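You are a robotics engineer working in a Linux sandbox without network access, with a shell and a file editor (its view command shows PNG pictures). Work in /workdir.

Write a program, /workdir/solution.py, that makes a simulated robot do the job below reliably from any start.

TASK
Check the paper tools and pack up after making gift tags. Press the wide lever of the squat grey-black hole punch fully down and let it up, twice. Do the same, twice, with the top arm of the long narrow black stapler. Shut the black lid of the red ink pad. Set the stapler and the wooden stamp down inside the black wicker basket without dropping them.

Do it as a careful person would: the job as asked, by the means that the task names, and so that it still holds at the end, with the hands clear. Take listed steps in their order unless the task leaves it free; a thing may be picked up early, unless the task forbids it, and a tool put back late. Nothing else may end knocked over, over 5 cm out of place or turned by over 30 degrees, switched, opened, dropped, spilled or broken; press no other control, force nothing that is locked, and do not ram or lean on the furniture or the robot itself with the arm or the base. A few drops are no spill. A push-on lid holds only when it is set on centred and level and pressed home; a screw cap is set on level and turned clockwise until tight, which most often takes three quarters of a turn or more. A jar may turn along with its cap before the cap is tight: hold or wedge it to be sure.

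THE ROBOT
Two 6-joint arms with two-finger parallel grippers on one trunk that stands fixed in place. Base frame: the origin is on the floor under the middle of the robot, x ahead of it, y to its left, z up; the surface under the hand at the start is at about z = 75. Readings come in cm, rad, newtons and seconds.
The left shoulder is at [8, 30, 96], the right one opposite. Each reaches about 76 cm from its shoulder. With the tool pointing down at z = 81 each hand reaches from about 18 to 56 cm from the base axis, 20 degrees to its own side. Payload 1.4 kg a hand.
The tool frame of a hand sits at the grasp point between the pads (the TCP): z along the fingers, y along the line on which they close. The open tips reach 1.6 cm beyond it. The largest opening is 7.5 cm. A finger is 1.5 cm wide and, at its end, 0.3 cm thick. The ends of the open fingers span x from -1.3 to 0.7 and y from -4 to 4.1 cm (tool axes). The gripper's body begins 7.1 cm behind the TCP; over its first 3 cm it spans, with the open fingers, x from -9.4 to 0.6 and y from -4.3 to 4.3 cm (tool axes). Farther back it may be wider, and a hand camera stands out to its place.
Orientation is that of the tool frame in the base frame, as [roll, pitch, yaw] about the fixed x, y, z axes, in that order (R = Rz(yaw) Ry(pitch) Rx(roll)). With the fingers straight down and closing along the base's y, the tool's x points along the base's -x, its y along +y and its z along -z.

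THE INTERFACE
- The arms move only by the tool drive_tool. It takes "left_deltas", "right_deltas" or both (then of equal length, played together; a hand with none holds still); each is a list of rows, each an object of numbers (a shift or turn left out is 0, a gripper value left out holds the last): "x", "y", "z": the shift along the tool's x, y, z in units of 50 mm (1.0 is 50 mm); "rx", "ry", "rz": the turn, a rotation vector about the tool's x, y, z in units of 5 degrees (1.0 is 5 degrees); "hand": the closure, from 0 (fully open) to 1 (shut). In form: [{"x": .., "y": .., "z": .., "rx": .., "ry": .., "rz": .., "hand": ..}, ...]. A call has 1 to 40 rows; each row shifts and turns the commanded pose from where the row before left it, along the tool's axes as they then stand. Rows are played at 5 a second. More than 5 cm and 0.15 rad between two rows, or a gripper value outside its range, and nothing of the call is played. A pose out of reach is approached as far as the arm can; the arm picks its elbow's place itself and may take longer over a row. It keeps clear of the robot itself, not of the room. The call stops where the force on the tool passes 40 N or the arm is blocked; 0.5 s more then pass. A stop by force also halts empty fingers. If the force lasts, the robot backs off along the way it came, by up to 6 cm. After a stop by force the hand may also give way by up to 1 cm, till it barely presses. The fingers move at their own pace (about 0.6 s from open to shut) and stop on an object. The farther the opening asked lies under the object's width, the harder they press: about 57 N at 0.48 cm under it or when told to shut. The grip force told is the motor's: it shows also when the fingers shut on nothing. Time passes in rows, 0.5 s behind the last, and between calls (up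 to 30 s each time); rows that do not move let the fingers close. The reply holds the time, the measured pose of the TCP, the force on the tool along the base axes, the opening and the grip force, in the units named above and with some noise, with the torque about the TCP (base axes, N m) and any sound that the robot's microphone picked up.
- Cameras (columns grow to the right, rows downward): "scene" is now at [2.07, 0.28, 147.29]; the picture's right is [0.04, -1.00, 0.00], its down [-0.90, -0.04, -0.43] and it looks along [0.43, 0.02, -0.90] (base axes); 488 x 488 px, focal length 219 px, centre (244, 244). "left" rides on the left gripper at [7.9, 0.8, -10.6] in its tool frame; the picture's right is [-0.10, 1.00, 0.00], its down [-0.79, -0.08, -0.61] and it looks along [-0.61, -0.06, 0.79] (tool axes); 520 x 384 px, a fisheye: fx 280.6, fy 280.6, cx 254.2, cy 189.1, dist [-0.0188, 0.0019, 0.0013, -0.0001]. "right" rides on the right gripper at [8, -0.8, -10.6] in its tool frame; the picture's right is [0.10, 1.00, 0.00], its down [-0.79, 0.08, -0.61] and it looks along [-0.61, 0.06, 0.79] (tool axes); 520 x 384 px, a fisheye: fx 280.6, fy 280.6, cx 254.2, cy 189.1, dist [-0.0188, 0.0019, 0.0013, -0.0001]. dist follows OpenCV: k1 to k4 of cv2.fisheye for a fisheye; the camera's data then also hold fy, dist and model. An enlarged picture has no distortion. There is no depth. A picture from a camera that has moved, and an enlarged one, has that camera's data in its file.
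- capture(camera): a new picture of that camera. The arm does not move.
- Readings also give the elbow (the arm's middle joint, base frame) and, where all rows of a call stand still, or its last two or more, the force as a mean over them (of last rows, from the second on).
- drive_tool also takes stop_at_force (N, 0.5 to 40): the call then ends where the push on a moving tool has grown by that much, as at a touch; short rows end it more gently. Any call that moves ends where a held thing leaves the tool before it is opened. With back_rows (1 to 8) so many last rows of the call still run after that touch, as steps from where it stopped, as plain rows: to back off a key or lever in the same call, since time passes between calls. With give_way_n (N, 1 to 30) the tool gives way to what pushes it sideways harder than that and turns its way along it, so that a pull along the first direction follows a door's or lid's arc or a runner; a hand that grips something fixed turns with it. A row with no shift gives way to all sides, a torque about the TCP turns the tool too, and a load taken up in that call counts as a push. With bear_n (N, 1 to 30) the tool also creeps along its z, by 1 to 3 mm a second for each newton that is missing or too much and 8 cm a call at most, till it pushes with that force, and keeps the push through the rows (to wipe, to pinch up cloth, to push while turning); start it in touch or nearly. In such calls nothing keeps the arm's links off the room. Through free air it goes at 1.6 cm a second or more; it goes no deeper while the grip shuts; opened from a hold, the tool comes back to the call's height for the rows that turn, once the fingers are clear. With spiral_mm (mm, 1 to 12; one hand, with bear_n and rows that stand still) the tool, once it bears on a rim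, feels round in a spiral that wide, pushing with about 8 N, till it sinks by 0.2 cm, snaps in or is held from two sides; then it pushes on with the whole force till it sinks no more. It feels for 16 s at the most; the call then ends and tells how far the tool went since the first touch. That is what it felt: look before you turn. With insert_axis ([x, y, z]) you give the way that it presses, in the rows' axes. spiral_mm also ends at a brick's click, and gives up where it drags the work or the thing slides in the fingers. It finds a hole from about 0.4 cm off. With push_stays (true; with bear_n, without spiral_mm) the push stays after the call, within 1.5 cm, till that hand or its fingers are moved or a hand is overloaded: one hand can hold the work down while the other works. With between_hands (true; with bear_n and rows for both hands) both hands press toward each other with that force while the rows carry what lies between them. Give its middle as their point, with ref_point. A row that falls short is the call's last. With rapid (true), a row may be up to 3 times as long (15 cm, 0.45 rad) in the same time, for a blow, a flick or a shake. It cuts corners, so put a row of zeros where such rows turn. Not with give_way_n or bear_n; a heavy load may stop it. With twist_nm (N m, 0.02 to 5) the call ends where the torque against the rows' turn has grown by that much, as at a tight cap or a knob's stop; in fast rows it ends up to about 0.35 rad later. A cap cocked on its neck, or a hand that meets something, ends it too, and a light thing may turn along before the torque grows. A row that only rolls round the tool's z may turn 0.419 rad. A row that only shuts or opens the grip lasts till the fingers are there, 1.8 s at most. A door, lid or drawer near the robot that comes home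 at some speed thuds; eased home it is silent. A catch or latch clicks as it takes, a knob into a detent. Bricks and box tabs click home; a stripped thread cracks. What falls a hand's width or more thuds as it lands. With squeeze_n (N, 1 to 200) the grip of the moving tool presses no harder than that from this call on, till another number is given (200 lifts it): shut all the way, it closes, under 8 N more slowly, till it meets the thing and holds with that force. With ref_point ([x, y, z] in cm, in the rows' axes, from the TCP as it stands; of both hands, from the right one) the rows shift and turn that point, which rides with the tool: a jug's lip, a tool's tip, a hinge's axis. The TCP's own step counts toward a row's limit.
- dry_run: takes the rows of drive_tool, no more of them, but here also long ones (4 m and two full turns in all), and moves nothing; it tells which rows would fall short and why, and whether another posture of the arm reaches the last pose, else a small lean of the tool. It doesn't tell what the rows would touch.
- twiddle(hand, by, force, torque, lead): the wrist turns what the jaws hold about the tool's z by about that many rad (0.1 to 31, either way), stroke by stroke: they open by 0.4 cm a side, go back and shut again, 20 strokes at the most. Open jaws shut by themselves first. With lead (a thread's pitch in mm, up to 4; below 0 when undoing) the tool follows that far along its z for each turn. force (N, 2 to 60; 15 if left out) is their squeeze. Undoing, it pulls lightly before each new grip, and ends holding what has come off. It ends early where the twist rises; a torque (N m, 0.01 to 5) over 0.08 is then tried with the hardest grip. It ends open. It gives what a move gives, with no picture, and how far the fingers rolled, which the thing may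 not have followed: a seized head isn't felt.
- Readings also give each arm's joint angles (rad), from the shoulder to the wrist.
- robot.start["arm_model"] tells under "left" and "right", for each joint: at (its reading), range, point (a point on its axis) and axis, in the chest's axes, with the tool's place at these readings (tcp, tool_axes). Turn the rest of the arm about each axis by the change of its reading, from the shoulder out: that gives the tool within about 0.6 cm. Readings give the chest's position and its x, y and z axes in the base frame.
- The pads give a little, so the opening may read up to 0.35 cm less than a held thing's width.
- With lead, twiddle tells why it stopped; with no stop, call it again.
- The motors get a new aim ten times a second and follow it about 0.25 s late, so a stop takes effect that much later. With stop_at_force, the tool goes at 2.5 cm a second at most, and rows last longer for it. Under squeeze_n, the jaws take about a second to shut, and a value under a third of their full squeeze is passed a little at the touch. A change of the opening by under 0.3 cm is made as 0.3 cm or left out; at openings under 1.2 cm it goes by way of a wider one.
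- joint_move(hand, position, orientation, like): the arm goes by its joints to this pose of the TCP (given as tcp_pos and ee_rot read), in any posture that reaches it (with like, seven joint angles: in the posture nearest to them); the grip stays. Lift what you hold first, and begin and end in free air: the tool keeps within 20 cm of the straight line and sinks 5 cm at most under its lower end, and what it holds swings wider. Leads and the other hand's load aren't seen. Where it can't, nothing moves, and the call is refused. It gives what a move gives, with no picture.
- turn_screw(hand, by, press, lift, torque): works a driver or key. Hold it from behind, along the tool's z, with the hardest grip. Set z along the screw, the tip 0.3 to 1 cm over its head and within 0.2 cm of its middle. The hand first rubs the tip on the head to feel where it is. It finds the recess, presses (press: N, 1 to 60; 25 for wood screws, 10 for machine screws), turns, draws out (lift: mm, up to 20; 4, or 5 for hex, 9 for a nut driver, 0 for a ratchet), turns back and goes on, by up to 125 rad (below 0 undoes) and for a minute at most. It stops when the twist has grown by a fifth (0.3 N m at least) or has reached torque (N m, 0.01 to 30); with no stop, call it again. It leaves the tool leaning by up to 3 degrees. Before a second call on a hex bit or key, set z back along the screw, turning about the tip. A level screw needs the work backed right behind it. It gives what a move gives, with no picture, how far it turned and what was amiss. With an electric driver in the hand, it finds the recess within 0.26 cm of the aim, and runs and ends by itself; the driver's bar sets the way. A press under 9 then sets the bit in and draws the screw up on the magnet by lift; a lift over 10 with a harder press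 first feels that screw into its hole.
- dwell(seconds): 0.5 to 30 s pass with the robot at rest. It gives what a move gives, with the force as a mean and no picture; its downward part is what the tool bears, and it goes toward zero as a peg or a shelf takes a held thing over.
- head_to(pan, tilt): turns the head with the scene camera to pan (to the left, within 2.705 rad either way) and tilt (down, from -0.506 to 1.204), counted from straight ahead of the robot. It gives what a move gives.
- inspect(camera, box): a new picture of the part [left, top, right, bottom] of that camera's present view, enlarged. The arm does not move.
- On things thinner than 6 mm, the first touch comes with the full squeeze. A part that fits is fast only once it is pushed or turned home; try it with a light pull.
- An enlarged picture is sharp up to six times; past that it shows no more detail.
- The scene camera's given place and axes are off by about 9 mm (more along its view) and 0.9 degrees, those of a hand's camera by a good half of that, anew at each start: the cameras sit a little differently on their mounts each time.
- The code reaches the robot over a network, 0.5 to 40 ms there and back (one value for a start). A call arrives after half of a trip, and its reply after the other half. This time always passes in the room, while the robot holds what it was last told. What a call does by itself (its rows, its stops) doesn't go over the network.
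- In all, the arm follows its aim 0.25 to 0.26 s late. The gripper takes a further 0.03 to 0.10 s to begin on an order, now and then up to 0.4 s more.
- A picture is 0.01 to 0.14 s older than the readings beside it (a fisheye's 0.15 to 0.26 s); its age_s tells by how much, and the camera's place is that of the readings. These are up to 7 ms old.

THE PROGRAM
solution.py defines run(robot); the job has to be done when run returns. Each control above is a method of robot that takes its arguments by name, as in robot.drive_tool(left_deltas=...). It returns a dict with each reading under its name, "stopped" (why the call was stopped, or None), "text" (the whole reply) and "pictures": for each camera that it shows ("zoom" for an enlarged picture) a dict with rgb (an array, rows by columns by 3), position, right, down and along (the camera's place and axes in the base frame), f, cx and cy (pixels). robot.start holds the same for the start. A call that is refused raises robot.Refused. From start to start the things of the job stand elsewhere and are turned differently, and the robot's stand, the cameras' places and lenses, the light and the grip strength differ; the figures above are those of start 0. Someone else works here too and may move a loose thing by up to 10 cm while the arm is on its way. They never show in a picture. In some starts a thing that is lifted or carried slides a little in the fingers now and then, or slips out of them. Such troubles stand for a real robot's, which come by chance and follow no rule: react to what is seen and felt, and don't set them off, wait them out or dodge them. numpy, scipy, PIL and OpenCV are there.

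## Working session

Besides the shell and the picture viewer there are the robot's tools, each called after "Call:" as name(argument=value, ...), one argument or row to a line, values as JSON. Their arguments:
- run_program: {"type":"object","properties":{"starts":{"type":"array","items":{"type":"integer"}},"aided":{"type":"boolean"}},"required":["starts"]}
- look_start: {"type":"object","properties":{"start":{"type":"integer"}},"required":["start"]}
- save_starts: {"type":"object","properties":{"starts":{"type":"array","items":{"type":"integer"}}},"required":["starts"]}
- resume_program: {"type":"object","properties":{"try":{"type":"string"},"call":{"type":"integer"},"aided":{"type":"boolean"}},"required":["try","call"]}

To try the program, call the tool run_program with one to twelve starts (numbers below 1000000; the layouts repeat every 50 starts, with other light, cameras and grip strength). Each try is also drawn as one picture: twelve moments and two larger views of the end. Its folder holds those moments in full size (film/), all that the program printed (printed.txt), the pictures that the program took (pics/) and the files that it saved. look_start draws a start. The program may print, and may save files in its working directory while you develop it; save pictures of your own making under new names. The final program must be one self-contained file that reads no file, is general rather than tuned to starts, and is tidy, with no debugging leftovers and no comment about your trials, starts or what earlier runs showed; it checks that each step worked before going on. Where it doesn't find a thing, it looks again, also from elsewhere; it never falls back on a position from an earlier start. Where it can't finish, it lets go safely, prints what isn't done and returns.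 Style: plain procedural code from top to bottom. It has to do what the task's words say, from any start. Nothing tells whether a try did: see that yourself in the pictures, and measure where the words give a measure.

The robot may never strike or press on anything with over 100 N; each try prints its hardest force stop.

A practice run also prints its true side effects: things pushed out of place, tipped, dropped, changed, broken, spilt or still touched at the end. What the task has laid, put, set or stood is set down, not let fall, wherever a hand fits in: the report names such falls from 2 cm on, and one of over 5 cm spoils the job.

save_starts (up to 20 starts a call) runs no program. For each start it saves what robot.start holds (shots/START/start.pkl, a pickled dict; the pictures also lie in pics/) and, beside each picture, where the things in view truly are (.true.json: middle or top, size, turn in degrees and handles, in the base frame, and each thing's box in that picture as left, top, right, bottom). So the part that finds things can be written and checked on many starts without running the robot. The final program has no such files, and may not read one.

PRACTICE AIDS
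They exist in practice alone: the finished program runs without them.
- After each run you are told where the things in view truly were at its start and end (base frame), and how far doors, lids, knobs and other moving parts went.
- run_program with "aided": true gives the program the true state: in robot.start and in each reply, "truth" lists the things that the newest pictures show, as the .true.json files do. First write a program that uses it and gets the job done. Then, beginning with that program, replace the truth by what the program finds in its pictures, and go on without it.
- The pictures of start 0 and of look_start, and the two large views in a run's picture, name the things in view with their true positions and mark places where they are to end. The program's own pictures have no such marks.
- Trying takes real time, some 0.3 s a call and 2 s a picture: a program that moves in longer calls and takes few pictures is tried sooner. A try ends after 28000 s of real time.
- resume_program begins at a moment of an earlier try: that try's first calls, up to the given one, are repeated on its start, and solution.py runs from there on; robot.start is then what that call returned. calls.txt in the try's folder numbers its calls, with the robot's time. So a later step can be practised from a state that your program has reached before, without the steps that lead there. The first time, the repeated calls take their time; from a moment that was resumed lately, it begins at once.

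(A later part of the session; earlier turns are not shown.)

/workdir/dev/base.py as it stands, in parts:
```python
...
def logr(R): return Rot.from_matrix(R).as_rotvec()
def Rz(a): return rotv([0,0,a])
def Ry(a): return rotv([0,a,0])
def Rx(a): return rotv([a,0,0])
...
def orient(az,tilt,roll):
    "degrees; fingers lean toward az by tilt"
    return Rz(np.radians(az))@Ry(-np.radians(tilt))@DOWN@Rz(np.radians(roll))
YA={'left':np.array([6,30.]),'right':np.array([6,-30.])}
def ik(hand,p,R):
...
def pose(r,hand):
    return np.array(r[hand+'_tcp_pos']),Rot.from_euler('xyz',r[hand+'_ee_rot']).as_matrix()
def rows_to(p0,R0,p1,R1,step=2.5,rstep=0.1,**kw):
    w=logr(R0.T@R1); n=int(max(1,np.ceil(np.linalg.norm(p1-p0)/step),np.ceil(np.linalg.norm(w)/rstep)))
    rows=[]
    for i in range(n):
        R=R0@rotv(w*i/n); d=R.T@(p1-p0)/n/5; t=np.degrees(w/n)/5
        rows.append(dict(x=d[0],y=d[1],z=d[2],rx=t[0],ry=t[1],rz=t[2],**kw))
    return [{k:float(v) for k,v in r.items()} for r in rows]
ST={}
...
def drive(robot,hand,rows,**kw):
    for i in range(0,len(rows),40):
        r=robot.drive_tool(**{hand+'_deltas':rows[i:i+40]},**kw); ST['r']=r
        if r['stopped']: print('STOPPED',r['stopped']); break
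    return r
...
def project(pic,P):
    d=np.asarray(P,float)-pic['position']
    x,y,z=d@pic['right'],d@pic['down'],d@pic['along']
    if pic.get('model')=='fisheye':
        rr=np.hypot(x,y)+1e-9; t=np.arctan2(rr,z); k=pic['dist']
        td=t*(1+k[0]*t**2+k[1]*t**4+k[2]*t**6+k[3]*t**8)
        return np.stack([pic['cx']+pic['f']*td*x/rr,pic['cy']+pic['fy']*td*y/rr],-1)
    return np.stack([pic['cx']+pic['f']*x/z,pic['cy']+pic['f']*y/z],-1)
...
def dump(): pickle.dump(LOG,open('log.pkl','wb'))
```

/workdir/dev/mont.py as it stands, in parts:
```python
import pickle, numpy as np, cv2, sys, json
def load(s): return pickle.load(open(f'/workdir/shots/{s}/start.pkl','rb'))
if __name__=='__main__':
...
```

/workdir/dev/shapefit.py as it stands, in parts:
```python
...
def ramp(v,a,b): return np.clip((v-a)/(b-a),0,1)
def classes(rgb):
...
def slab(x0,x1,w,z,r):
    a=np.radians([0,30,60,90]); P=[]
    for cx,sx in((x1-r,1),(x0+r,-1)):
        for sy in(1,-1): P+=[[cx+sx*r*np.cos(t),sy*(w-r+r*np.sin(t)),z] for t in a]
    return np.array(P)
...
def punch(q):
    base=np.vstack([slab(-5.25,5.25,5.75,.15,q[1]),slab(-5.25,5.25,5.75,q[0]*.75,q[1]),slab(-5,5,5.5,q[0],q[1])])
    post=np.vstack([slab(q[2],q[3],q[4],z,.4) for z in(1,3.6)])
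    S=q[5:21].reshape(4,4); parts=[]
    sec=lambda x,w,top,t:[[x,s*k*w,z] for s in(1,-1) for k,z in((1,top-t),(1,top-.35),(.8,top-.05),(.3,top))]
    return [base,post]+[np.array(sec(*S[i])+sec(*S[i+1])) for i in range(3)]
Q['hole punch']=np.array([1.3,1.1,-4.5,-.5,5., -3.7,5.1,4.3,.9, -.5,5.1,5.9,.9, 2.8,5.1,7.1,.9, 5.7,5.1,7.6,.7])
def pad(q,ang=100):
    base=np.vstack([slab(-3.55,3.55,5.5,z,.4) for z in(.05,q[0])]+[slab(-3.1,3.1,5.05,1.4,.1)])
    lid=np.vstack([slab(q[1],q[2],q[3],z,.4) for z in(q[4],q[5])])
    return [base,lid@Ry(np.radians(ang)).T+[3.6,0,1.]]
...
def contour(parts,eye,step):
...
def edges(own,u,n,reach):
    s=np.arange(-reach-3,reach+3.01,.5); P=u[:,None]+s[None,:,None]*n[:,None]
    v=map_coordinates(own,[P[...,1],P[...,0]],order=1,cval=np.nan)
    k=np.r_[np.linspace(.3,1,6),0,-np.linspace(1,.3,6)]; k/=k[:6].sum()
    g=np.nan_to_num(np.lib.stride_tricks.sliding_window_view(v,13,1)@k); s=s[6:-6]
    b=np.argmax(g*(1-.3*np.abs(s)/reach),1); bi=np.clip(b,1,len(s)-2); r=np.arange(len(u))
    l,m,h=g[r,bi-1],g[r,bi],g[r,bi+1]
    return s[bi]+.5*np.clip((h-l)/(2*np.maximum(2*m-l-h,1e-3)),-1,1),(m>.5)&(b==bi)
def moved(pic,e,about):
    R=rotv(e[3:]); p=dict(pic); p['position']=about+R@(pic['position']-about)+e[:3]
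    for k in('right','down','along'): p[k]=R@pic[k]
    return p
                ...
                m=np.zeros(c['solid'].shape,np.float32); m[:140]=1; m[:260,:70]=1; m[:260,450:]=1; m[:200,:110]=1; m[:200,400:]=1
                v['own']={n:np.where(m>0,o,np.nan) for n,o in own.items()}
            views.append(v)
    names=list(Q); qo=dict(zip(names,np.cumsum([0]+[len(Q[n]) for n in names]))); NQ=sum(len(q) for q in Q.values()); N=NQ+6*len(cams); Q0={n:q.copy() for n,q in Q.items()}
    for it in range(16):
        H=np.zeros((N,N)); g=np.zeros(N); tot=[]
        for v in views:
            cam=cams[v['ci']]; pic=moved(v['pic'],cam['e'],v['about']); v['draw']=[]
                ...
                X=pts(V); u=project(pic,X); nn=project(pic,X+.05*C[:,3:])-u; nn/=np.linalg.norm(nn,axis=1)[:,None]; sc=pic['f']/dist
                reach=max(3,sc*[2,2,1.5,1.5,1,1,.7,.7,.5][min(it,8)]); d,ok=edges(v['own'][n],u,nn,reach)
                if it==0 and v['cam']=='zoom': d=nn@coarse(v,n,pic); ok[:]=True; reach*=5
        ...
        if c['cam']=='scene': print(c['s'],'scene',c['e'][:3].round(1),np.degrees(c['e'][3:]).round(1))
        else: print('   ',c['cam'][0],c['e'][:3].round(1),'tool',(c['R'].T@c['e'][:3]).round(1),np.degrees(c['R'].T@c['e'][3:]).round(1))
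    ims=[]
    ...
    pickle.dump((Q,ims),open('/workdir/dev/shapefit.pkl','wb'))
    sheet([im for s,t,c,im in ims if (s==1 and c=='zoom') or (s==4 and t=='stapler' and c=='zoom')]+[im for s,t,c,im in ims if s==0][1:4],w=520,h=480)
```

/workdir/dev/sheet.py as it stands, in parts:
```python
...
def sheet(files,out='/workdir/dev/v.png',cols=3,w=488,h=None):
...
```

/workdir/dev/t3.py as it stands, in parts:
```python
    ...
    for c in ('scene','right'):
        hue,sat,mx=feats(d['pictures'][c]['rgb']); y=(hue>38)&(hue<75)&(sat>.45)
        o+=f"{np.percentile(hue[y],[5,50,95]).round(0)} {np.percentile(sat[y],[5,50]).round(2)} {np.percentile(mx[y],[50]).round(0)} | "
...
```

View /workdir/dev/v.png

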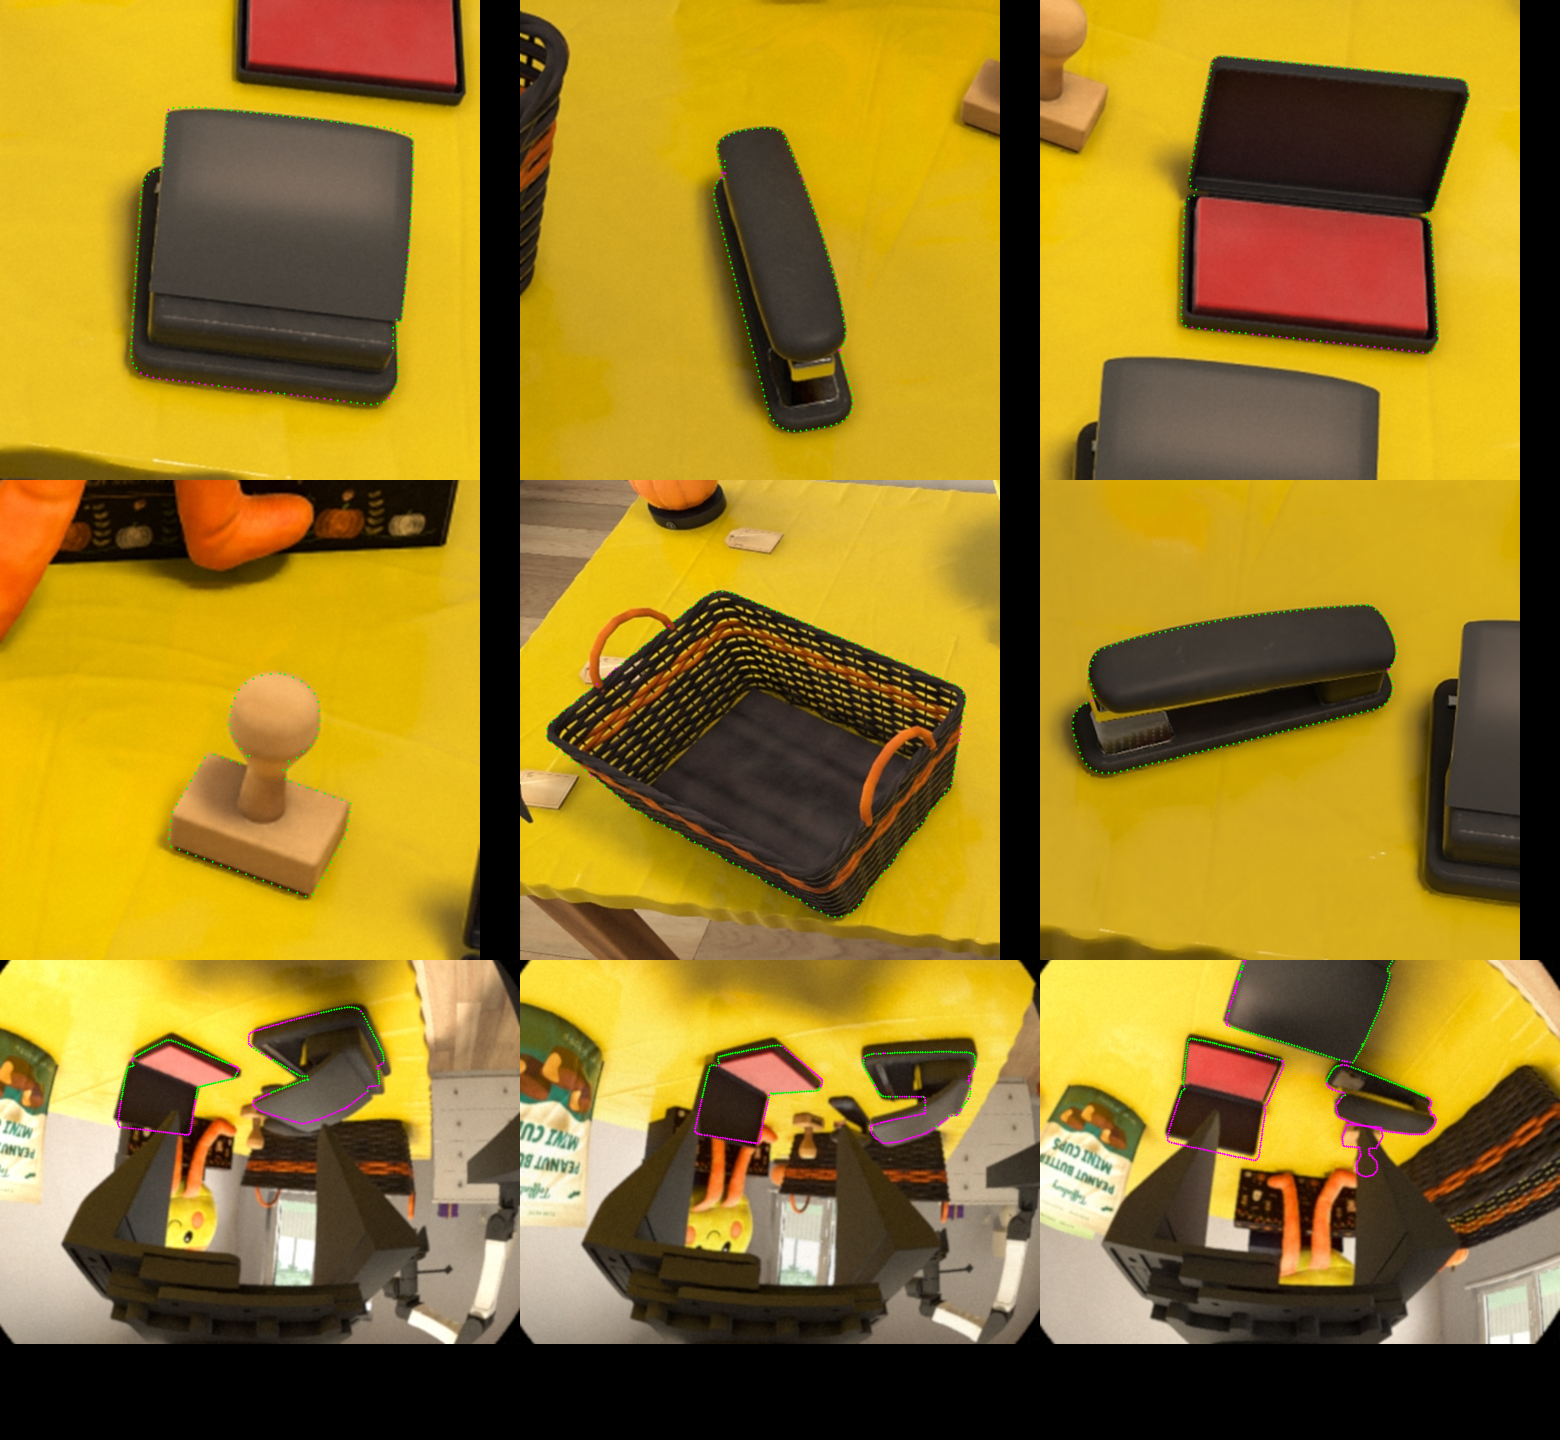

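```bash
cd /workdir
cat > dev/fingerfit.py <<'EOF'
from shapefit import *
def fingers(q,w=7.5):
    S=q.reshape(-1,5); parts=[]
    for s in(1,-1):
        sec=[[[x1,s*(w/2+yi),z],[x1,s*(w/2+yo),z],[x0,s*(w/2+yi),z],[x0,s*(w/2+yi+.15),z]] for z,x1,x0,yi,yo in S]
        parts+=[np.array(sec[i]+sec[i+1]) for i in range(len(sec)-1)]
    return parts
q=np.array([1.6,.5,-.5,0.02,.25, 1.,.55,-1.1,0,.42, -1.5,.6,-3.4,0.05,1.2, -4.5,.6,-7.5,.3,2.8, -6,.6,-9,.3,2.8]); q0=q.copy()
sig=np.tile([.05,.2,.5,.2,.3],5); sig[:5]=[.05,.1,.1,.1,.1]
views=[]
def tool(pic,r,h):
    p,R=pose(r,h); o=dict(pic); o['position']=R.T@(pic['position']-p)
    for k in('right','down','along'): o[k]=R.T@pic[k]
    return o
for s in range(30):
    d=pickle.load(open(f'/workdir/shots/{s}/start.pkl','rb'))
    pic=tool(d['pictures']['right'],d,'right'); views.append(dict(s=s,h='r',pic=pic,own=classes(pic['rgb']),e=np.zeros(6)))
for s in(1,4,6,8,12,17,23):
    for tag,cam,pic,r in pickle.load(open(f'/workdir/runs/008_start{s}/log.pkl','rb')):
        if cam=='left' or (cam=='right' and tag in('hole punch','ink pad')): pic=tool(pic,r,cam); views.append(dict(s=s,h=cam[0]+'2',pic=pic,own=classes(pic['rgb']),e=np.zeros(6)))
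N=len(q)+6*len(views); S6=np.r_[.45,.45,.45,[.006]*3]
for v in views:
    rgb=cv2.GaussianBlur(v['pic']['rgb'].astype(np.float32),(0,0),.7).max(2); v['dark']=ramp(rgb,130,80)*(1-v['own']['cloth'])
for it in range(16):
    H=np.zeros((N,N)); g=np.zeros(N); tot=[]
    for vi,v in enumerate(views):
        about=v['pic']['position']; pic=moved(v['pic'],v['e'],about); P=fingers(q); V=np.vstack(P)
        C=contour(P,pic['position'],.2); i,j,t=C[:,0].astype(int),C[:,1].astype(int),C[:,2:3]
        X=V[i]*(1-t)+V[j]*t; k=(X[:,2]>-5.5)&(X[:,0]>-6); C=C[k]; i,j,t=i[k],j[k],t[k]; pts=lambda V:V[i]*(1-t)+V[j]*t; X=pts(V)
        u=project(pic,X); nn=project(pic,X+.05*C[:,3:])-u; nn/=np.linalg.norm(nn,axis=1)[:,None]
        reach=[25,20,15,10,8,6,5,4][min(it,7)]; d,ok=edges(v['dark'],u,nn,reach); v['draw']=(u,ok)
        J=np.zeros((len(u),N))
        for k in range(6):
            e=v['e'].copy(); e[k]+=1e-4; J[:,len(q)+6*vi+k]=((project(moved(v['pic'],e,about),X)-u)*nn).sum(1)/1e-4
        if it>=3:
            for k in range(len(q)):
                qq=q.copy(); qq[k]+=1e-3; J[:,k]=((project(pic,pts(np.vstack(fingers(qq))))-u)*nn).sum(1)/1e-3
        w=ok/(1+(d/(.4*reach))**2)**2/3.**2; tot+=list(np.abs(d[ok])); H+=J.T@(J*w[:,None]); g+=J.T@(w*d)
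        ix=len(q)+6*vi+np.arange(6); H[ix,ix]+=1/S6**2; g[ix]-=v['e']/S6**2
    ix=np.arange(len(q)); H[ix,ix]+=1/sig**2; g[ix]-=(q-q0)/sig**2
    dx=np.linalg.solve(H,g); q=q+dx[:len(q)]
    for vi,v in enumerate(views): v['e']=v['e']+dx[len(q)+6*vi:][:6]
print(np.median(tot),q.reshape(-1,5).round(2).tolist())
E=np.array([v['e'] for v in views]); print(E[:30].mean(0).round(3),E[:30].std(0).round(3))
for v in views:
    if v['s'] in(1,3,4,6,8,12,17,23):
        pic=moved(v['pic'],v['e'],v['pic']['position'])
        print(v['s'],v['h'],(v['e'][:3]+np.cross(v['e'][3:],-v['pic']['position'])).round(2),v['draw'][1].sum())
ims=[]
for v in [views[i] for i in(1,3,8,17,32,38)]:
    im=cv2.resize(v['pic']['rgb'][...,::-1],None,fx=2,fy=2)
    for a,o in zip(*v['draw']): cv2.circle(im,(int(2*a[0]+1),int(2*a[1]+1)),2,(0,255,0) if o else (255,0,255),-1)
    ims.append(im)
sheet(ims,w=520,h=384)
EOF
python3 - <<'EOF'
import re
s=open('/workdir/dev/shapefit.py').read()
s=s.replace("""    sec=lambda x,w,top,t:[[x,s*k*w,z] for s in(1,-1) for k,z in((1,top-t),(1,top-.35),(.8,top-.05),(.3,top))]
    return [base,post]+[np.array(sec(*S[i])+sec(*S[i+1])) for i in range(3)]""","""    sec=lambda x,w,top,t,b=0:[[x+b*(1-k*k),s*k*w,z] for s in(1,-1) for k,z in((1,top-t),(1,top-.35),(.8,top-.05),(.45,top),(.15,top))]
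    return [base,post]+[np.array(sec(*S[i])+sec(*S[i+1],q[21]*(i==2))) for i in range(3)]""")
s=s.replace("-3.7,5.1,4.3,.9, -.5,5.1,5.9,.9, 2.8,5.1,7.1,.9, 5.7,5.1,7.6,.7])","-3.,5.2,4.4,.9, -.5,5.2,6.,.8, 2.2,5.3,7.0,.8, 4.5,5.3,7.3,.7,.4])")
s=s.replace("for z in(.05,q[0])]+[slab(-3.1,3.1,5.05,1.4,.1)]","for z in(.05,1.)]+[slab(-3.1,3.1,5.05,1.35,.1)]")
s=s.replace("v['own']={n:np.where(m>0,o,np.nan) for n,o in own.items()}","""m=np.ones(m.shape,np.uint8); r0=np.array([[-50,500],[50,270],[160,120],[195,120],[195,290],[305,290],[305,125],[345,125],[460,260],[570,500]])
                cv2.fillPoly(m,[r0],0); v['own']={n:np.where(m>0,o,np.nan) for n,o in own.items()}""")
s=s.replace("for it in range(16):\n        H=np.zeros((N,N)); g=np.zeros(N); tot=[]\n        for v in views:","for it in range(22):\n        H=np.zeros((N,N)); g=np.zeros(N); tot=[]\n        for v in views:")
s=s.replace("[2,2,1.5,1.5,1,1,.7,.7,.5][min(it,8)]","[2,2,2,2,1.5,1.5,1.5,1,1,1,1,.7,.7,.7,.5][min(it,14)]")
s=s.replace("""else: print('   ',c['cam'][0],c['e'][:3].round(1),'tool'""","""elif c['s'] in(0,1): print('   ',c['cam'][0],c['e'][:3].round(1),'tool'""")
s=s.replace("""sheet([im for s,t,c,im in ims if (s==1 and c=='zoom') or (s==4 and t=='stapler' and c=='zoom')]+[im for s,t,c,im in ims if s==0][1:4],w=520,h=480)""","""sheet([im[:480,200:850] for s,t,c,im in ims if s==0],w=520,h=384,out='/workdir/dev/v2.png')""")
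open('/workdir/dev/shapefit.py','w').write(s)
EOF
cd dev; python3 fingerfit.py; python3 shapefit.py | grep -v scene; python3 -c "
import cv2,numpy as np
cv2.imwrite('v.png',np.vstack([cv2.imread('v.png'),cv2.imread('v2.png')]))"
```

```text
0.35040582340905385 [[1.56, 0.4, -0.5, 0.16, 0.27], [0.99, 0.58, -0.46, -0.03, 0.29], [-1.44, 0.68, -2.27, -0.03, 0.63], [-4.47, 0.64, -5.79, 0.31, 1.92], [-6.01, 0.72, -9.0, 0.3, 2.43]]
[-0.011  0.059 -0.136 -0.002 -0.     0.001] [0.519 0.281 0.568 0.002 0.001 0.002]
1 r [ 1.15 -0.39 -0.63] 148
3 r [ 0.15 -0.2  -1.58] 130
4 r [-0.08  0.14  0.37] 142
6 r [-0.38  0.32  0.67] 153
8 r [-1.2  -0.36  0.58] 188
12 r [ 0.18  0.23 -0.33] 105
17 r [0.19 0.37 0.13] 128
23 r [-0.17  0.46 -0.4 ] 146
1 r2 [ 0.95 -0.38 -0.7 ] 86
1 r2 [ 1.16 -0.35 -0.59] 174
1 l2 [-0.02  0.29  0.12] 139
4 r2 [-0.08  0.09  0.42] 124
4 r2 [-0.13  0.11  0.51] 164
4 l2 [-0.9  -0.15  0.7 ] 150
6 r2 [-0.37  0.29  0.61] 156
6 r2 [-0.28  0.29  0.54] 151
6 l2 [ 0.1   0.39 -0.13] 143
8 r2 [-1.19 -0.33  0.62] 147
8 r2 [-1.19 -0.34  0.61] 172
8 l2 [-0.37 -0.19  0.3 ] 153
12 r2 [ 0.23  0.27 -0.45] 63
12 r2 [ 0.26  0.23 -0.45] 134
12 l2 [-0.08  0.2  -0.64] 130
17 r2 [0.14 0.33 0.19] 138
17 r2 [0.16 0.32 0.2 ] 172
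17 l2 [-0.02  0.47  0.18] 148
23 r2 [-0.09  0.43 -0.48] 161
23 r2 [-0.12  0.5  -0.4 ] 160
23 l2 [-0.09 -0.31 -0.09] 143
0.03886649620108937
stapler [0.57, 0.0, 1.2, -6.79, 7.19, 0.81, 4.11, 5.31, 1.48, 4.49, 5.75, 1.67, 4.32, 5.93, 1.77, 3.86, 5.61, 1.66, 3.46, 4.85, 1.56, 2.94, 4.14, 1.02, 2.8, 3.67]
hole punch [1.39, 1.07, -4.52, -0.49, 5.01, -2.96, 5.3, 4.32, 0.79, -0.68, 5.34, 5.82, 0.96, 2.14, 5.31, 6.87, 0.93, 4.26, 5.32, 7.3, 0.8, 0.28]
ink pad [1.0, -6.94, 0.06, 5.42, 0.03, 0.81]
boo stamp [0.19, 1.61, 0.61, 0.62, 1.41, 6.29, 1.42, 4.02]
boo basket [16.4, 11.34, 2.09, 14.19, 2.34, 0.0, 18.4, 13.42]
    r [-0.8 -1.5  0.1] tool [ 1.4 -1.  -0.3] [ 3.1  3.8 -2.9]
    r [-0.5 -0.9 -0.3] tool [ 0.8 -0.7 -0. ] [-5.   4.5  2.3]
    r [-0.5 -0.7  0.4] tool [ 0.4 -0.5 -0.8] [ 0.5 10.1  3.9]
    l [-0.1  0.2 -0.4] tool [0.2 0.2 0.3] [-0.9 -0.8 -2.5]
    r [-0.6 -0.3 -0.2] tool [ 0.6  0.1 -0.3] [ 0.3  0.3 -1.4]
    r [-0.4 -1.5 -1. ] tool [ 1.7 -0.7 -0.3] [-3.9 -3.7  1.1]
    r [-0.6 -1.  -1.4] tool [ 1.8 -0.1  0.1] [-2.4 -4.5 -0.7]
    r [ 0.2 -0.3  0.2] tool [-0.2 -0.4 -0.2] [-0.6  3.1  0.4]
    r [ 0.3 -0.3 -0.3] tool [-0.  -0.4  0.3] [-0.9  2.  -1.2]
    r [-0.7  0.6  0.3] tool [ 0.5  0.8 -0.4] [ 2.1  1.  -0. ]
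```

View /workdir/dev/v.png

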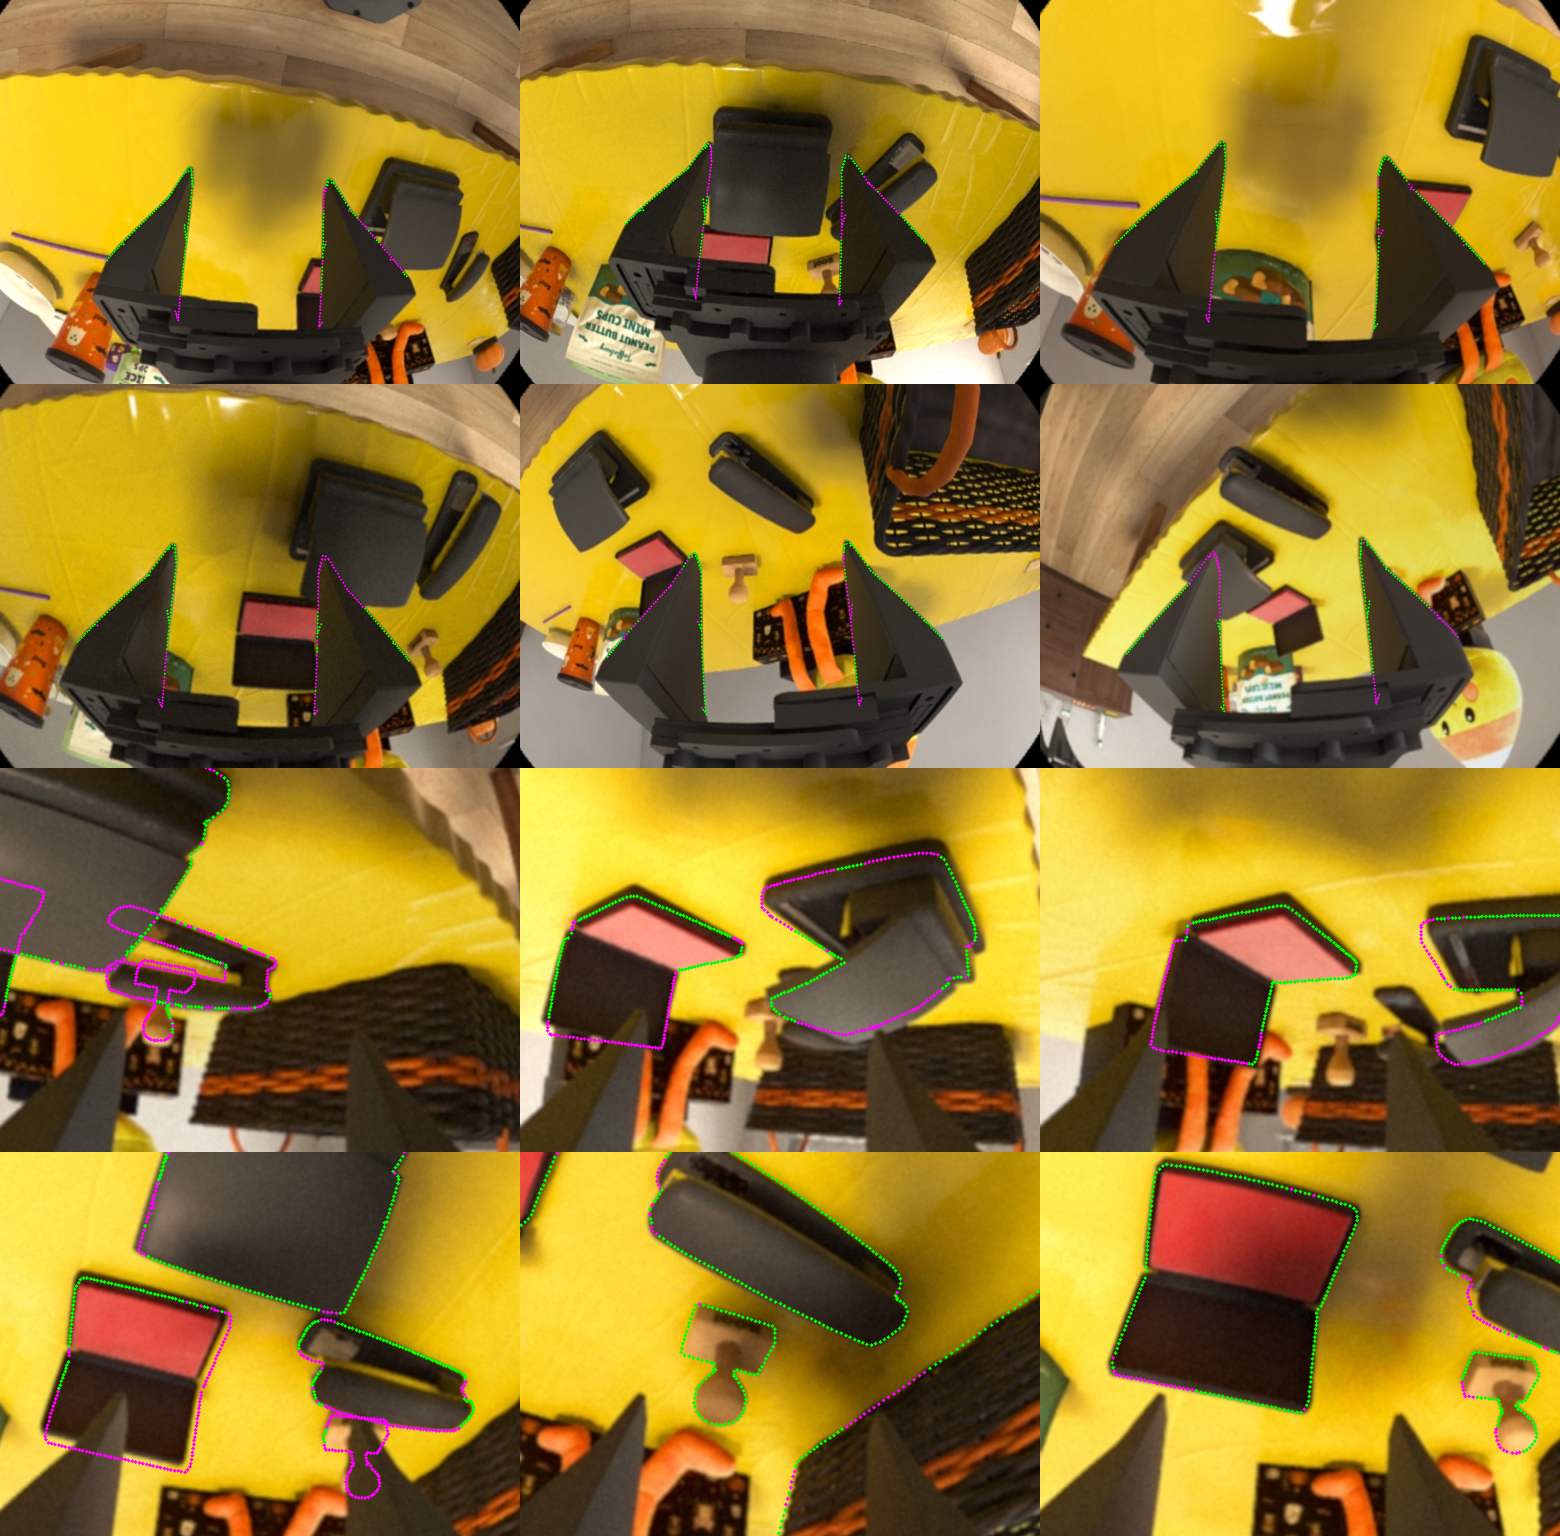

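```bash
cd /workdir
cat > dev/e5.py <<'EOF'
def run(robot):
    ST['r']=robot.start; D=[]
    aim=[np.array(robot.start['right_tcp_pos']),pose(robot.start,'right')[1]]
    def go(p,R,step=2.5,**kw):
        r=drive(robot,'right',rows_to(aim[0],aim[1],np.array(p,float),R,step)+[{'z':0,'hand':1}],**kw); aim[:]=[np.array(p,float),R]
        D.append((aim[0],aim[1],{k:v for k,v in r.items() if k not in('pictures','truth')})); return r
    go([40,-34,92],orient(0,10,0))
    for c,o in (([40,-38],(0,10,0)),([44,-38],(0,35,0)),([36,-40],(-15,10,70)),([36,-40],(-60,25,0))):
        R=orient(*o); tip=R@[0,0,1.6]; p=np.r_[c,75]-tip
        go(p+[0,0,8],R); go(p+[0,0,1],R)
        for d in ([0,0,-1],[0,0,-2.5],[0,0,-4],[1,0,-4],[-1,0,-4],[0,1,-4],[0,-1,-4],[0,0,-5.5],[0,0,-2]):
            r=go(p+d,R,0.5); p1,R1=pose(r,'right')
            if d[2]<-5: print(o,(p1+R1@[0,0,1.6]-p-tip).round(2),np.degrees(logr(R1@R.T)).round(1),r['right_ft_force'],r['right_ft_torque'])
        go(p+[0,0,8],R)
    pickle.dump(D,open('log.pkl','wb'))
    r=go(p+[0,0,1],R); print(pose(r,'right')[0]-p)
    r=drive(robot,'right',rows_to(p,R,p-[0,0,8],R,0.4),stop_at_force=10); print(pose(r,'right')[0]-p,r['right_ft_force'],r['text'][-300:])
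    r=drive(robot,'right',[{'z':0}]*2); print(pose(r,'right')[0]-p,r['right_ft_force'])
    r=drive(robot,'right',rows_to(p,R,p+[0,0,4],R,1)); print(pose(r,'right')[0]-p,r['right_ft_force'])
    r=drive(robot,'right',rows_to(p,R,p-[0,0,20],R,0.7)); print(pose(r,'right')[0]-p,r['right_ft_force'],r['text'][-300:])
    r=drive(robot,'right',rows_to(p,R,p+[0,0,4],R,1)); print(pose(r,'right')[0]-p,r['right_ft_force'])
EOF
cat dev/base.py dev/e5.py > solution.py
```

```text
(no output)
```

Call:
run_program(
  starts=[0,8],
  aided=true,
)

```text
start 0: the program ran to its end; ended at 88 s after 55 calls; force stops 2, the hardest at 47 N; side effects: none; picture: runs/009_start0/film.png
truly, at the start (base frame, cm): hole punch lever middle [38.0, -20.0, 80.8], turned to -0.0 degrees (shut 0.0, open 16.0); stapler arm middle [48.2, -5.5, 79.1], turned to -0.0 degrees (shut 0.0, open 9.0); ink pad lid middle [56.9, -24.0, 79.4], turned to 100.0 degrees (shut 0.0, open 180.0); stapler middle [48.2, -5.6, 76.6], turned 90.0 degrees; boo basket middle [50.0, 20.0, 84.6], turned 0.0 degrees; boo stamp middle [56.4, -4.0, 78.6], turned -75.0 degrees; hole punch middle [37.0, -20.0, 76.9], turned 90.0 degrees; ink pad middle [52.0, -24.0, 75.7], turned -90.0 degrees; pouch of peanut butter cups middle [65.5, -42.5, 84.7], turned -112.0 degrees; wooden gift tag middle [40.0, 60.0, 75.2], turned -90.0 degrees; wooden gift tag middle [60.0, 60.0, 75.2], turned -90.0 degrees; tumbler lid middle [63.5, -61.5, 92.0], turned -80.0 degrees; halloween tumbler middle [63.5, -61.5, 83.6], turned -80.0 degrees; bath bomb box flap middle [77.3, -17.2, 80.3], turned to 0.0 degrees (shut 0.0, open 150.0); black bath bomb box middle [74.8, -4.8, 80.4], turned -79.0 degrees;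 straw middle [55.8, -70.0, 75.4], turned -87.0 degrees
truly, at the end (base frame, cm): hole punch lever middle [38.0, -20.0, 80.8], turned to -0.0 degrees (shut 0.0, open 16.0); stapler arm middle [48.2, -5.5, 79.1], turned to -0.0 degrees (shut 0.0, open 9.0); ink pad lid middle [56.9, -24.0, 79.4], turned to 100.0 degrees (shut 0.0, open 180.0); stapler middle [48.2, -5.6, 76.6], turned 90.0 degrees; boo basket middle [50.0, 20.0, 84.6], turned 0.0 degrees; boo stamp middle [56.4, -4.0, 78.6], turned -75.0 degrees; hole punch middle [37.0, -20.0, 76.9], turned 90.0 degrees; ink pad middle [52.0, -24.0, 75.7], turned -90.0 degrees; pouch of peanut butter cups middle [65.5, -42.5, 84.7], turned -112.0 degrees; wooden gift tag middle [40.0, 60.0, 75.2], turned -90.0 degrees; halloween tumbler middle [63.5, -61.5, 83.6], turned -80.0 degrees; tumbler lid middle [63.5, -61.5, 92.0], turned -80.0 degrees; wooden gift tag middle [60.0, 60.0, 75.2], turned -90.0 degrees
truly, parts that move: hole punch lever turns from 0 (shut) to 16 (open) degrees: -0 at the start, -0 to -0 on the way, -0 at the end; stapler arm turns from 0 (shut) to 9 (open) degrees: -0 at the start, -0 to -0 on the way, -0 at the end; ink pad lid turns from 0 (shut) to 180 (open) degrees: 100 at the start, 100 to 100 on the way, 100 at the end; bath bomb box flap turns from 0 (shut) to 150 (open) degrees: 0 at the start, 0 to 0 on the way, 0 at the end
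(0, 10, 0) [ 0.11  0.12 -0.59] [ 0.8  0.9 -0.1] [-8.1, 1.0, 34.0] [0.09, 0.1, 0.07]
STOPPED stopped in row 3 (right hand): the force on the tool passed its limit at 46 N (the readings are from after the stop); the commanded pose is now the measured one
(0, 35, 0) [ 0.04 -0.41  0.38] [ 0.4 -0.6  0.1] [-10.2, -1.0, 21.6] [0.08, 0.25, 0.04]
(-15, 10, 70) [-0.04 -0.4  -0.02] [ 0.5 -0.4  0.6] [-1.9, -3.9, 15.4] [0.1, 0.12, 0.12]
(-60, 25, 0) [-0.01 -0.28  0.22] [-0.6 -0.3  0.9] [-8.4, 2.1, 19.3] [0.09, -0.01, 0.05]
[ 0.03809461 -0.27559704  5.25990754]
STOPPED stopped in row 16 (right hand): the force on the tool changed by as much as was asked; the commanded pose now lies on the row's line, as far along as the tool got
[-0.01190539 -0.11559704  0.34990754] [0.7, -0.9, 0.4] 5.97]
chest axes: [[1.0, 0.0, 0.0], [0.0, 1.0, 0.0], [0.0, 0.0, 1.0]]
head pan, tilt: [0.042, 1.126]
stops so far: 1, the hardest at 46 N
stopped in row 16 (right hand): the force on the tool changed by as much as was asked; the commanded pose now lies on the row's line, as far along as the tool got
[-0.00190539 -0.07559704  0.34990754] [0.3, -1.3, 0.5]
[-0.38190539  0.02440296  3.87990754] [0.6, -0.5, -4.7]
STOPPED stopped in row 13 (right hand): the force on the tool passed its limit at 47 N (the readings are from after the stop); the commanded pose is now the measured one
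[-0.25190539 -0.13559704  0.30990754] [-1.3, 1.5, 5.8] xes: [[1.0, 0.0, 0.0001], [0.0, 1.0, -0.0001], [-0.0001, 0.0001, 1.0]]
head pan, tilt: [0.042, 1.126]
stops so far: 2, the hardest at 47 N
stopped in row 13 (right hand): the force on the tool passed its limit at 47 N (the readings are from after the stop); the commanded pose is now the measured one
[-0.26190539 -0.02559704  3.51990754] [1.8, -0.9, -3.9]

start 8: the program ran to its end; ended at 88 s after 55 calls; force stops 2, the hardest at 46 N; side effects: none; picture: runs/009_start8/film.png
truly, at the start (base frame, cm): hole punch lever middle [38.0, -10.0, 80.8], turned to -0.0 degrees (shut 0.0, open 16.0); stapler arm middle [35.0, 9.5, 79.1], turned to -0.0 degrees (shut 0.0, open 9.0); ink pad lid middle [56.9, -14.0, 79.4], turned to 100.0 degrees (shut 0.0, open 180.0); stapler middle [35.1, 9.4, 76.6], turned 155.0 degrees; boo basket middle [47.8, 41.9, 84.6], turned -153.0 degrees; boo stamp middle [56.7, 10.4, 78.6], turned 162.0 degrees; hole punch middle [37.0, -10.0, 76.9], turned 90.0 degrees; ink pad middle [52.0, -14.0, 75.7], turned -90.0 degrees; pouch of peanut butter cups middle [65.5, -32.5, 84.7], turned -112.0 degrees; tumbler lid middle [63.5, -51.5, 92.0], turned -80.0 degrees; halloween tumbler middle [63.5, -51.5, 83.6], turned -80.0 degrees; straw middle [55.8, -60.0, 75.4], turned -87.0 degrees; wooden gift tag middle [40.0, 70.0, 75.2], turned -90.0 degrees; pouch of crispy chocolates middle [80.0, -41.5, 84.5], turned -102.0 degrees; black bath bomb box middle [74.8, 5.2, 80.4], turned -79.0 degrees
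truly, at the end (base frame, cm): hole punch lever middle [38.0, -10.0, 80.8], turned to -0.0 degrees (shut 0.0, open 16.0); stapler arm middle [35.0, 9.5, 79.1], turned to -0.0 degrees (shut 0.0, open 9.0); ink pad lid middle [56.9, -14.0, 79.4], turned to 100.0 degrees (shut 0.0, open 180.0); stapler middle [35.1, 9.4, 76.6], turned 155.0 degrees; boo basket middle [47.8, 41.9, 84.6], turned -153.0 degrees; boo stamp middle [56.7, 10.4, 78.6], turned 162.0 degrees; hole punch middle [37.0, -10.0, 76.9], turned 90.0 degrees; straw middle [55.8, -60.0, 75.4], turned -87.0 degrees; ink pad middle [52.0, -14.0, 75.7], turned -90.0 degrees; halloween tumbler middle [63.5, -51.5, 83.6], turned -80.0 degrees; pouch of peanut butter cups middle [65.5, -32.5, 84.7], turned -112.0 degrees; tumbler lid middle [63.5, -51.5, 92.0], turned -80.0 degrees; wooden gift tag middle [40.0, 70.0, 75.2], turned -90.0 degrees; black bath bomb box middle [74.8, 5.2, 80.4], turned -79.0 degrees
truly, parts that move: hole punch lever turns from 0 (shut) to 16 (open) degrees: -0 at the start, -0 to -0 on the way, -0 at the end; stapler arm turns from 0 (shut) to 9 (open) degrees: -0 at the start, -0 to -0 on the way, -0 at the end; ink pad lid turns from 0 (shut) to 180 (open) degrees: 100 at the start, 100 to 100 on the way, 100 at the end
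(0, 10, 0) [ 0.03  0.01 -0.59] [ 0.6  1.  -0.1] [-6.6, 0.7, 34.7] [0.05, 0.08, 0.1]
STOPPED stopped in row 4 (right hand): the force on the tool passed its limit at 46 N (the readings are from after the stop); the commanded pose is now the measured one
(0, 35, 0) [-0.01  0.04  0.02] [ 1.8 -0.9  0.1] [-12.1, 0.6, 23.6] [-0.02, 0.11, 0.05]
(-15, 10, 70) [ 0.2  -0.27 -0.12] [ 1.6 -1.   0.3] [-5.5, -3.4, 16.4] [0.11, 0.05, 0.09]
(-60, 25, 0) [ 0.2   0.16 -0.03] [ 0.5 -0.7  1.2] [-8.5, 3.1, 23.2] [0.11, -0.03, -0.04]
[0.14809461 0.02440296 4.77990754]
STOPPED stopped in row 15 (right hand): the force on the tool changed by as much as was asked; the commanded pose now lies on the row's line, as far along as the tool got
[0.00809461 0.01440296 0.11990754] [-1.8, 0.8, 1.3] 96.0]
chest axes: [[1.0, 0.0, 0.0], [0.0, 1.0, 0.0], [0.0, 0.0, 1.0]]
head pan, tilt: [0.466, 0.946]
stops so far: 1, the hardest at 46 N
stopped in row 15 (right hand): the force on the tool changed by as much as was asked; the commanded pose now lies on the row's line, as far along as the tool got
[0.00809461 0.00440296 0.11990754] [1.8, -0.9, 1.7]
[-0.34190539  0.08440296  3.64990754] [0.8, -0.1, -3.6]
STOPPED stopped in row 13 (right hand): the force on the tool passed its limit at 46 N (the readings are from after the stop); the commanded pose is now the measured one
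[-0.26190539  0.03440296  0.07990754] [-0.7, 2.2, 4.5] xes: [[1.0, 0.0, 0.0001], [0.0, 1.0, -0.0001], [-0.0001, 0.0001, 1.0]]
head pan, tilt: [0.466, 0.946]
stops so far: 2, the hardest at 46 N
stopped in row 13 (right hand): the force on the tool passed its limit at 46 N (the readings are from after the stop); the commanded pose is now the measured one
[-0.39190539  0.12440296  3.50990754] [0.1, -0.1, -3.3]
```

```bash
cd /workdir; cat > dev/t4.py <<'EOF'
import sys; sys.path.insert(0,'/workdir/dev')
from base import *
def fk(hand,q):
    phi,j1,j3,j4,psi,roll=q; u=np.array([np.cos(phi),np.sin(phi),0]); Z=np.array([0,0,1.]); d=lambda t:np.sin(t)*u+np.cos(t)*Z
    th=j1+j3+j4; W=np.r_[YA[hand],96]+2*u+26.4*d(j1)+25.22*d(j1+j3-.2401)+7.4*d(th)
    R=Rz(phi)@Ry(th)@Rx(-psi)@Rz(roll)
    return W+R@[4.41,0,16.62],R
X=[];Y=[]
for s in(0,8):
    D=pickle.load(open(f'runs/009_start{s}/log.pkl','rb'))
    for p,R,r in D:
        if r['stopped']: break
        qa,_=ik('right',p,R); pm,Rm=pose(r,'right'); q,_=ik('right',pm,Rm); assert np.allclose(fk('right',q)[0],pm,atol=.01),(fk('right',q)[0],pm)
        J=np.array([np.r_[(fk('right',q+1e-5*e)[0]-pm)/100,logr(fk('right',q+1e-5*e)[1]@Rm.T)]/1e-5 if 0 else np.r_[(fk('right',q+1e-5*e)[0]-fk('right',q)[0])/100,logr(fk('right',q+1e-5*e)[1]@fk('right',q)[1].T)]/1e-5 for e in np.eye(6)])
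        tau=-J@np.r_[r['right_ft_force'],r['right_ft_torque']]
        X.append(qa-q);Y.append(tau)
        if s==0: print((qa-q).round(3),tau.round(2),(pm+Rm[:,2]*1.6)[2].round(2),r['right_ft_force'])
X=np.array(X);Y=np.array(Y); print((X*Y).sum(0)/(X*X).sum(0))
EOF
python3 dev/t4.py
```

```text
[-0.006 -0.017  0.011 -0.003  0.005 -0.004] [0.25 0.28 1.   0.75 0.13 0.03] 90.16 [2.9, -1.0, 0.4]
[-0.01   0.002  0.005  0.006  0.012 -0.01 ] [-0.36  0.34  0.21 -0.06 -0.21 -0.12] 83.2 [0.2, 1.2, 1.2]
[-0.007  0.01   0.009 -0.006  0.011 -0.007] [-0.23  0.89  0.67  0.1  -0.06 -0.05] 76.51 [0.7, 0.6, 2.5]
[-0.005  0.028  0.006 -0.023  0.009 -0.005] [-0.44  2.08  0.59 -0.47 -0.15 -0.12] 75.04 [-1.5, 1.8, 7.5]
[-0.005  0.068  0.013 -0.069  0.009 -0.005] [-0.38  4.3   0.83 -1.3  -0.02 -0.11] 74.97 [-4.7, 2.3, 16.3]
[-0.005  0.102  0.028 -0.127  0.009 -0.005] [-0.17  6.83  1.2  -2.2   0.06 -0.06] 74.84 [-8.0, 2.3, 26.1]
[-0.002  0.099  0.024 -0.155  0.009 -0.   ] [-0.05  6.98  1.32 -2.29  0.09 -0.04] 74.8 [-7.6, 1.8, 26.2]
[-0.01   0.093  0.05  -0.119  0.009 -0.01 ] [-0.59  8.46  4.33 -0.46 -0.12 -0.1 ] 74.84 [-0.7, 2.0, 27.3]
[ 0.007  0.098  0.035 -0.129  0.022  0.01 ] [ 0.4   7.31  2.25 -1.57  0.36  0.11] 74.82 [-5.9, -0.1, 26.1]
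[-0.014  0.101  0.027 -0.133 -0.016 -0.022] [-0.73  6.83  1.56 -1.92 -0.29 -0.27] 74.81 [-6.3, 3.9, 25.3]
[ 0.001  0.126  0.043 -0.187 -0.009 -0.002] [ 0.23  9.4   2.53 -2.31  0.12 -0.01] 74.41 [-8.1, 1.0, 34.0]
[ 0.001  0.044  0.029 -0.074 -0.006 -0.003] [ 0.05  3.88  2.05 -0.24  0.04 -0.02] 74.97 [-0.1, -0.1, 12.4]
[ 0.    -0.013 -0.013  0.012 -0.006 -0.001] [-0.33 -0.81 -0.31  0.24 -0.25 -0.06] 82.3 [1.0, 0.8, -2.9]
[-0.002 -0.01  -0.002  0.001  0.005  0.01 ] [-0.21 -0.1   0.72  0.49 -0.03  0.04] 82.57 [3.0, -0.1, -1.1]
[-0.     0.019 -0.009  0.     0.004  0.008] [-0.06  0.48  0.04 -0.05 -0.06 -0.04] 76.47 [-0.9, 0.4, 1.9]
[-0.003  0.053  0.    -0.045  0.005  0.007] [ 0.44  3.84  0.25 -0.35  0.01  0.03] 75.45 [-7.8, 0.3, 15.3]
[-0.001  0.102 -0.001 -0.091  0.     0.005] [ 0.07  8.19  0.54 -0.65 -0.33 -0.1 ] 75.24 [-15.9, 3.1, 32.5]
[46.07032374 74.71237653 70.27351187 11.65746098  8.62178696  9.59315506]
```

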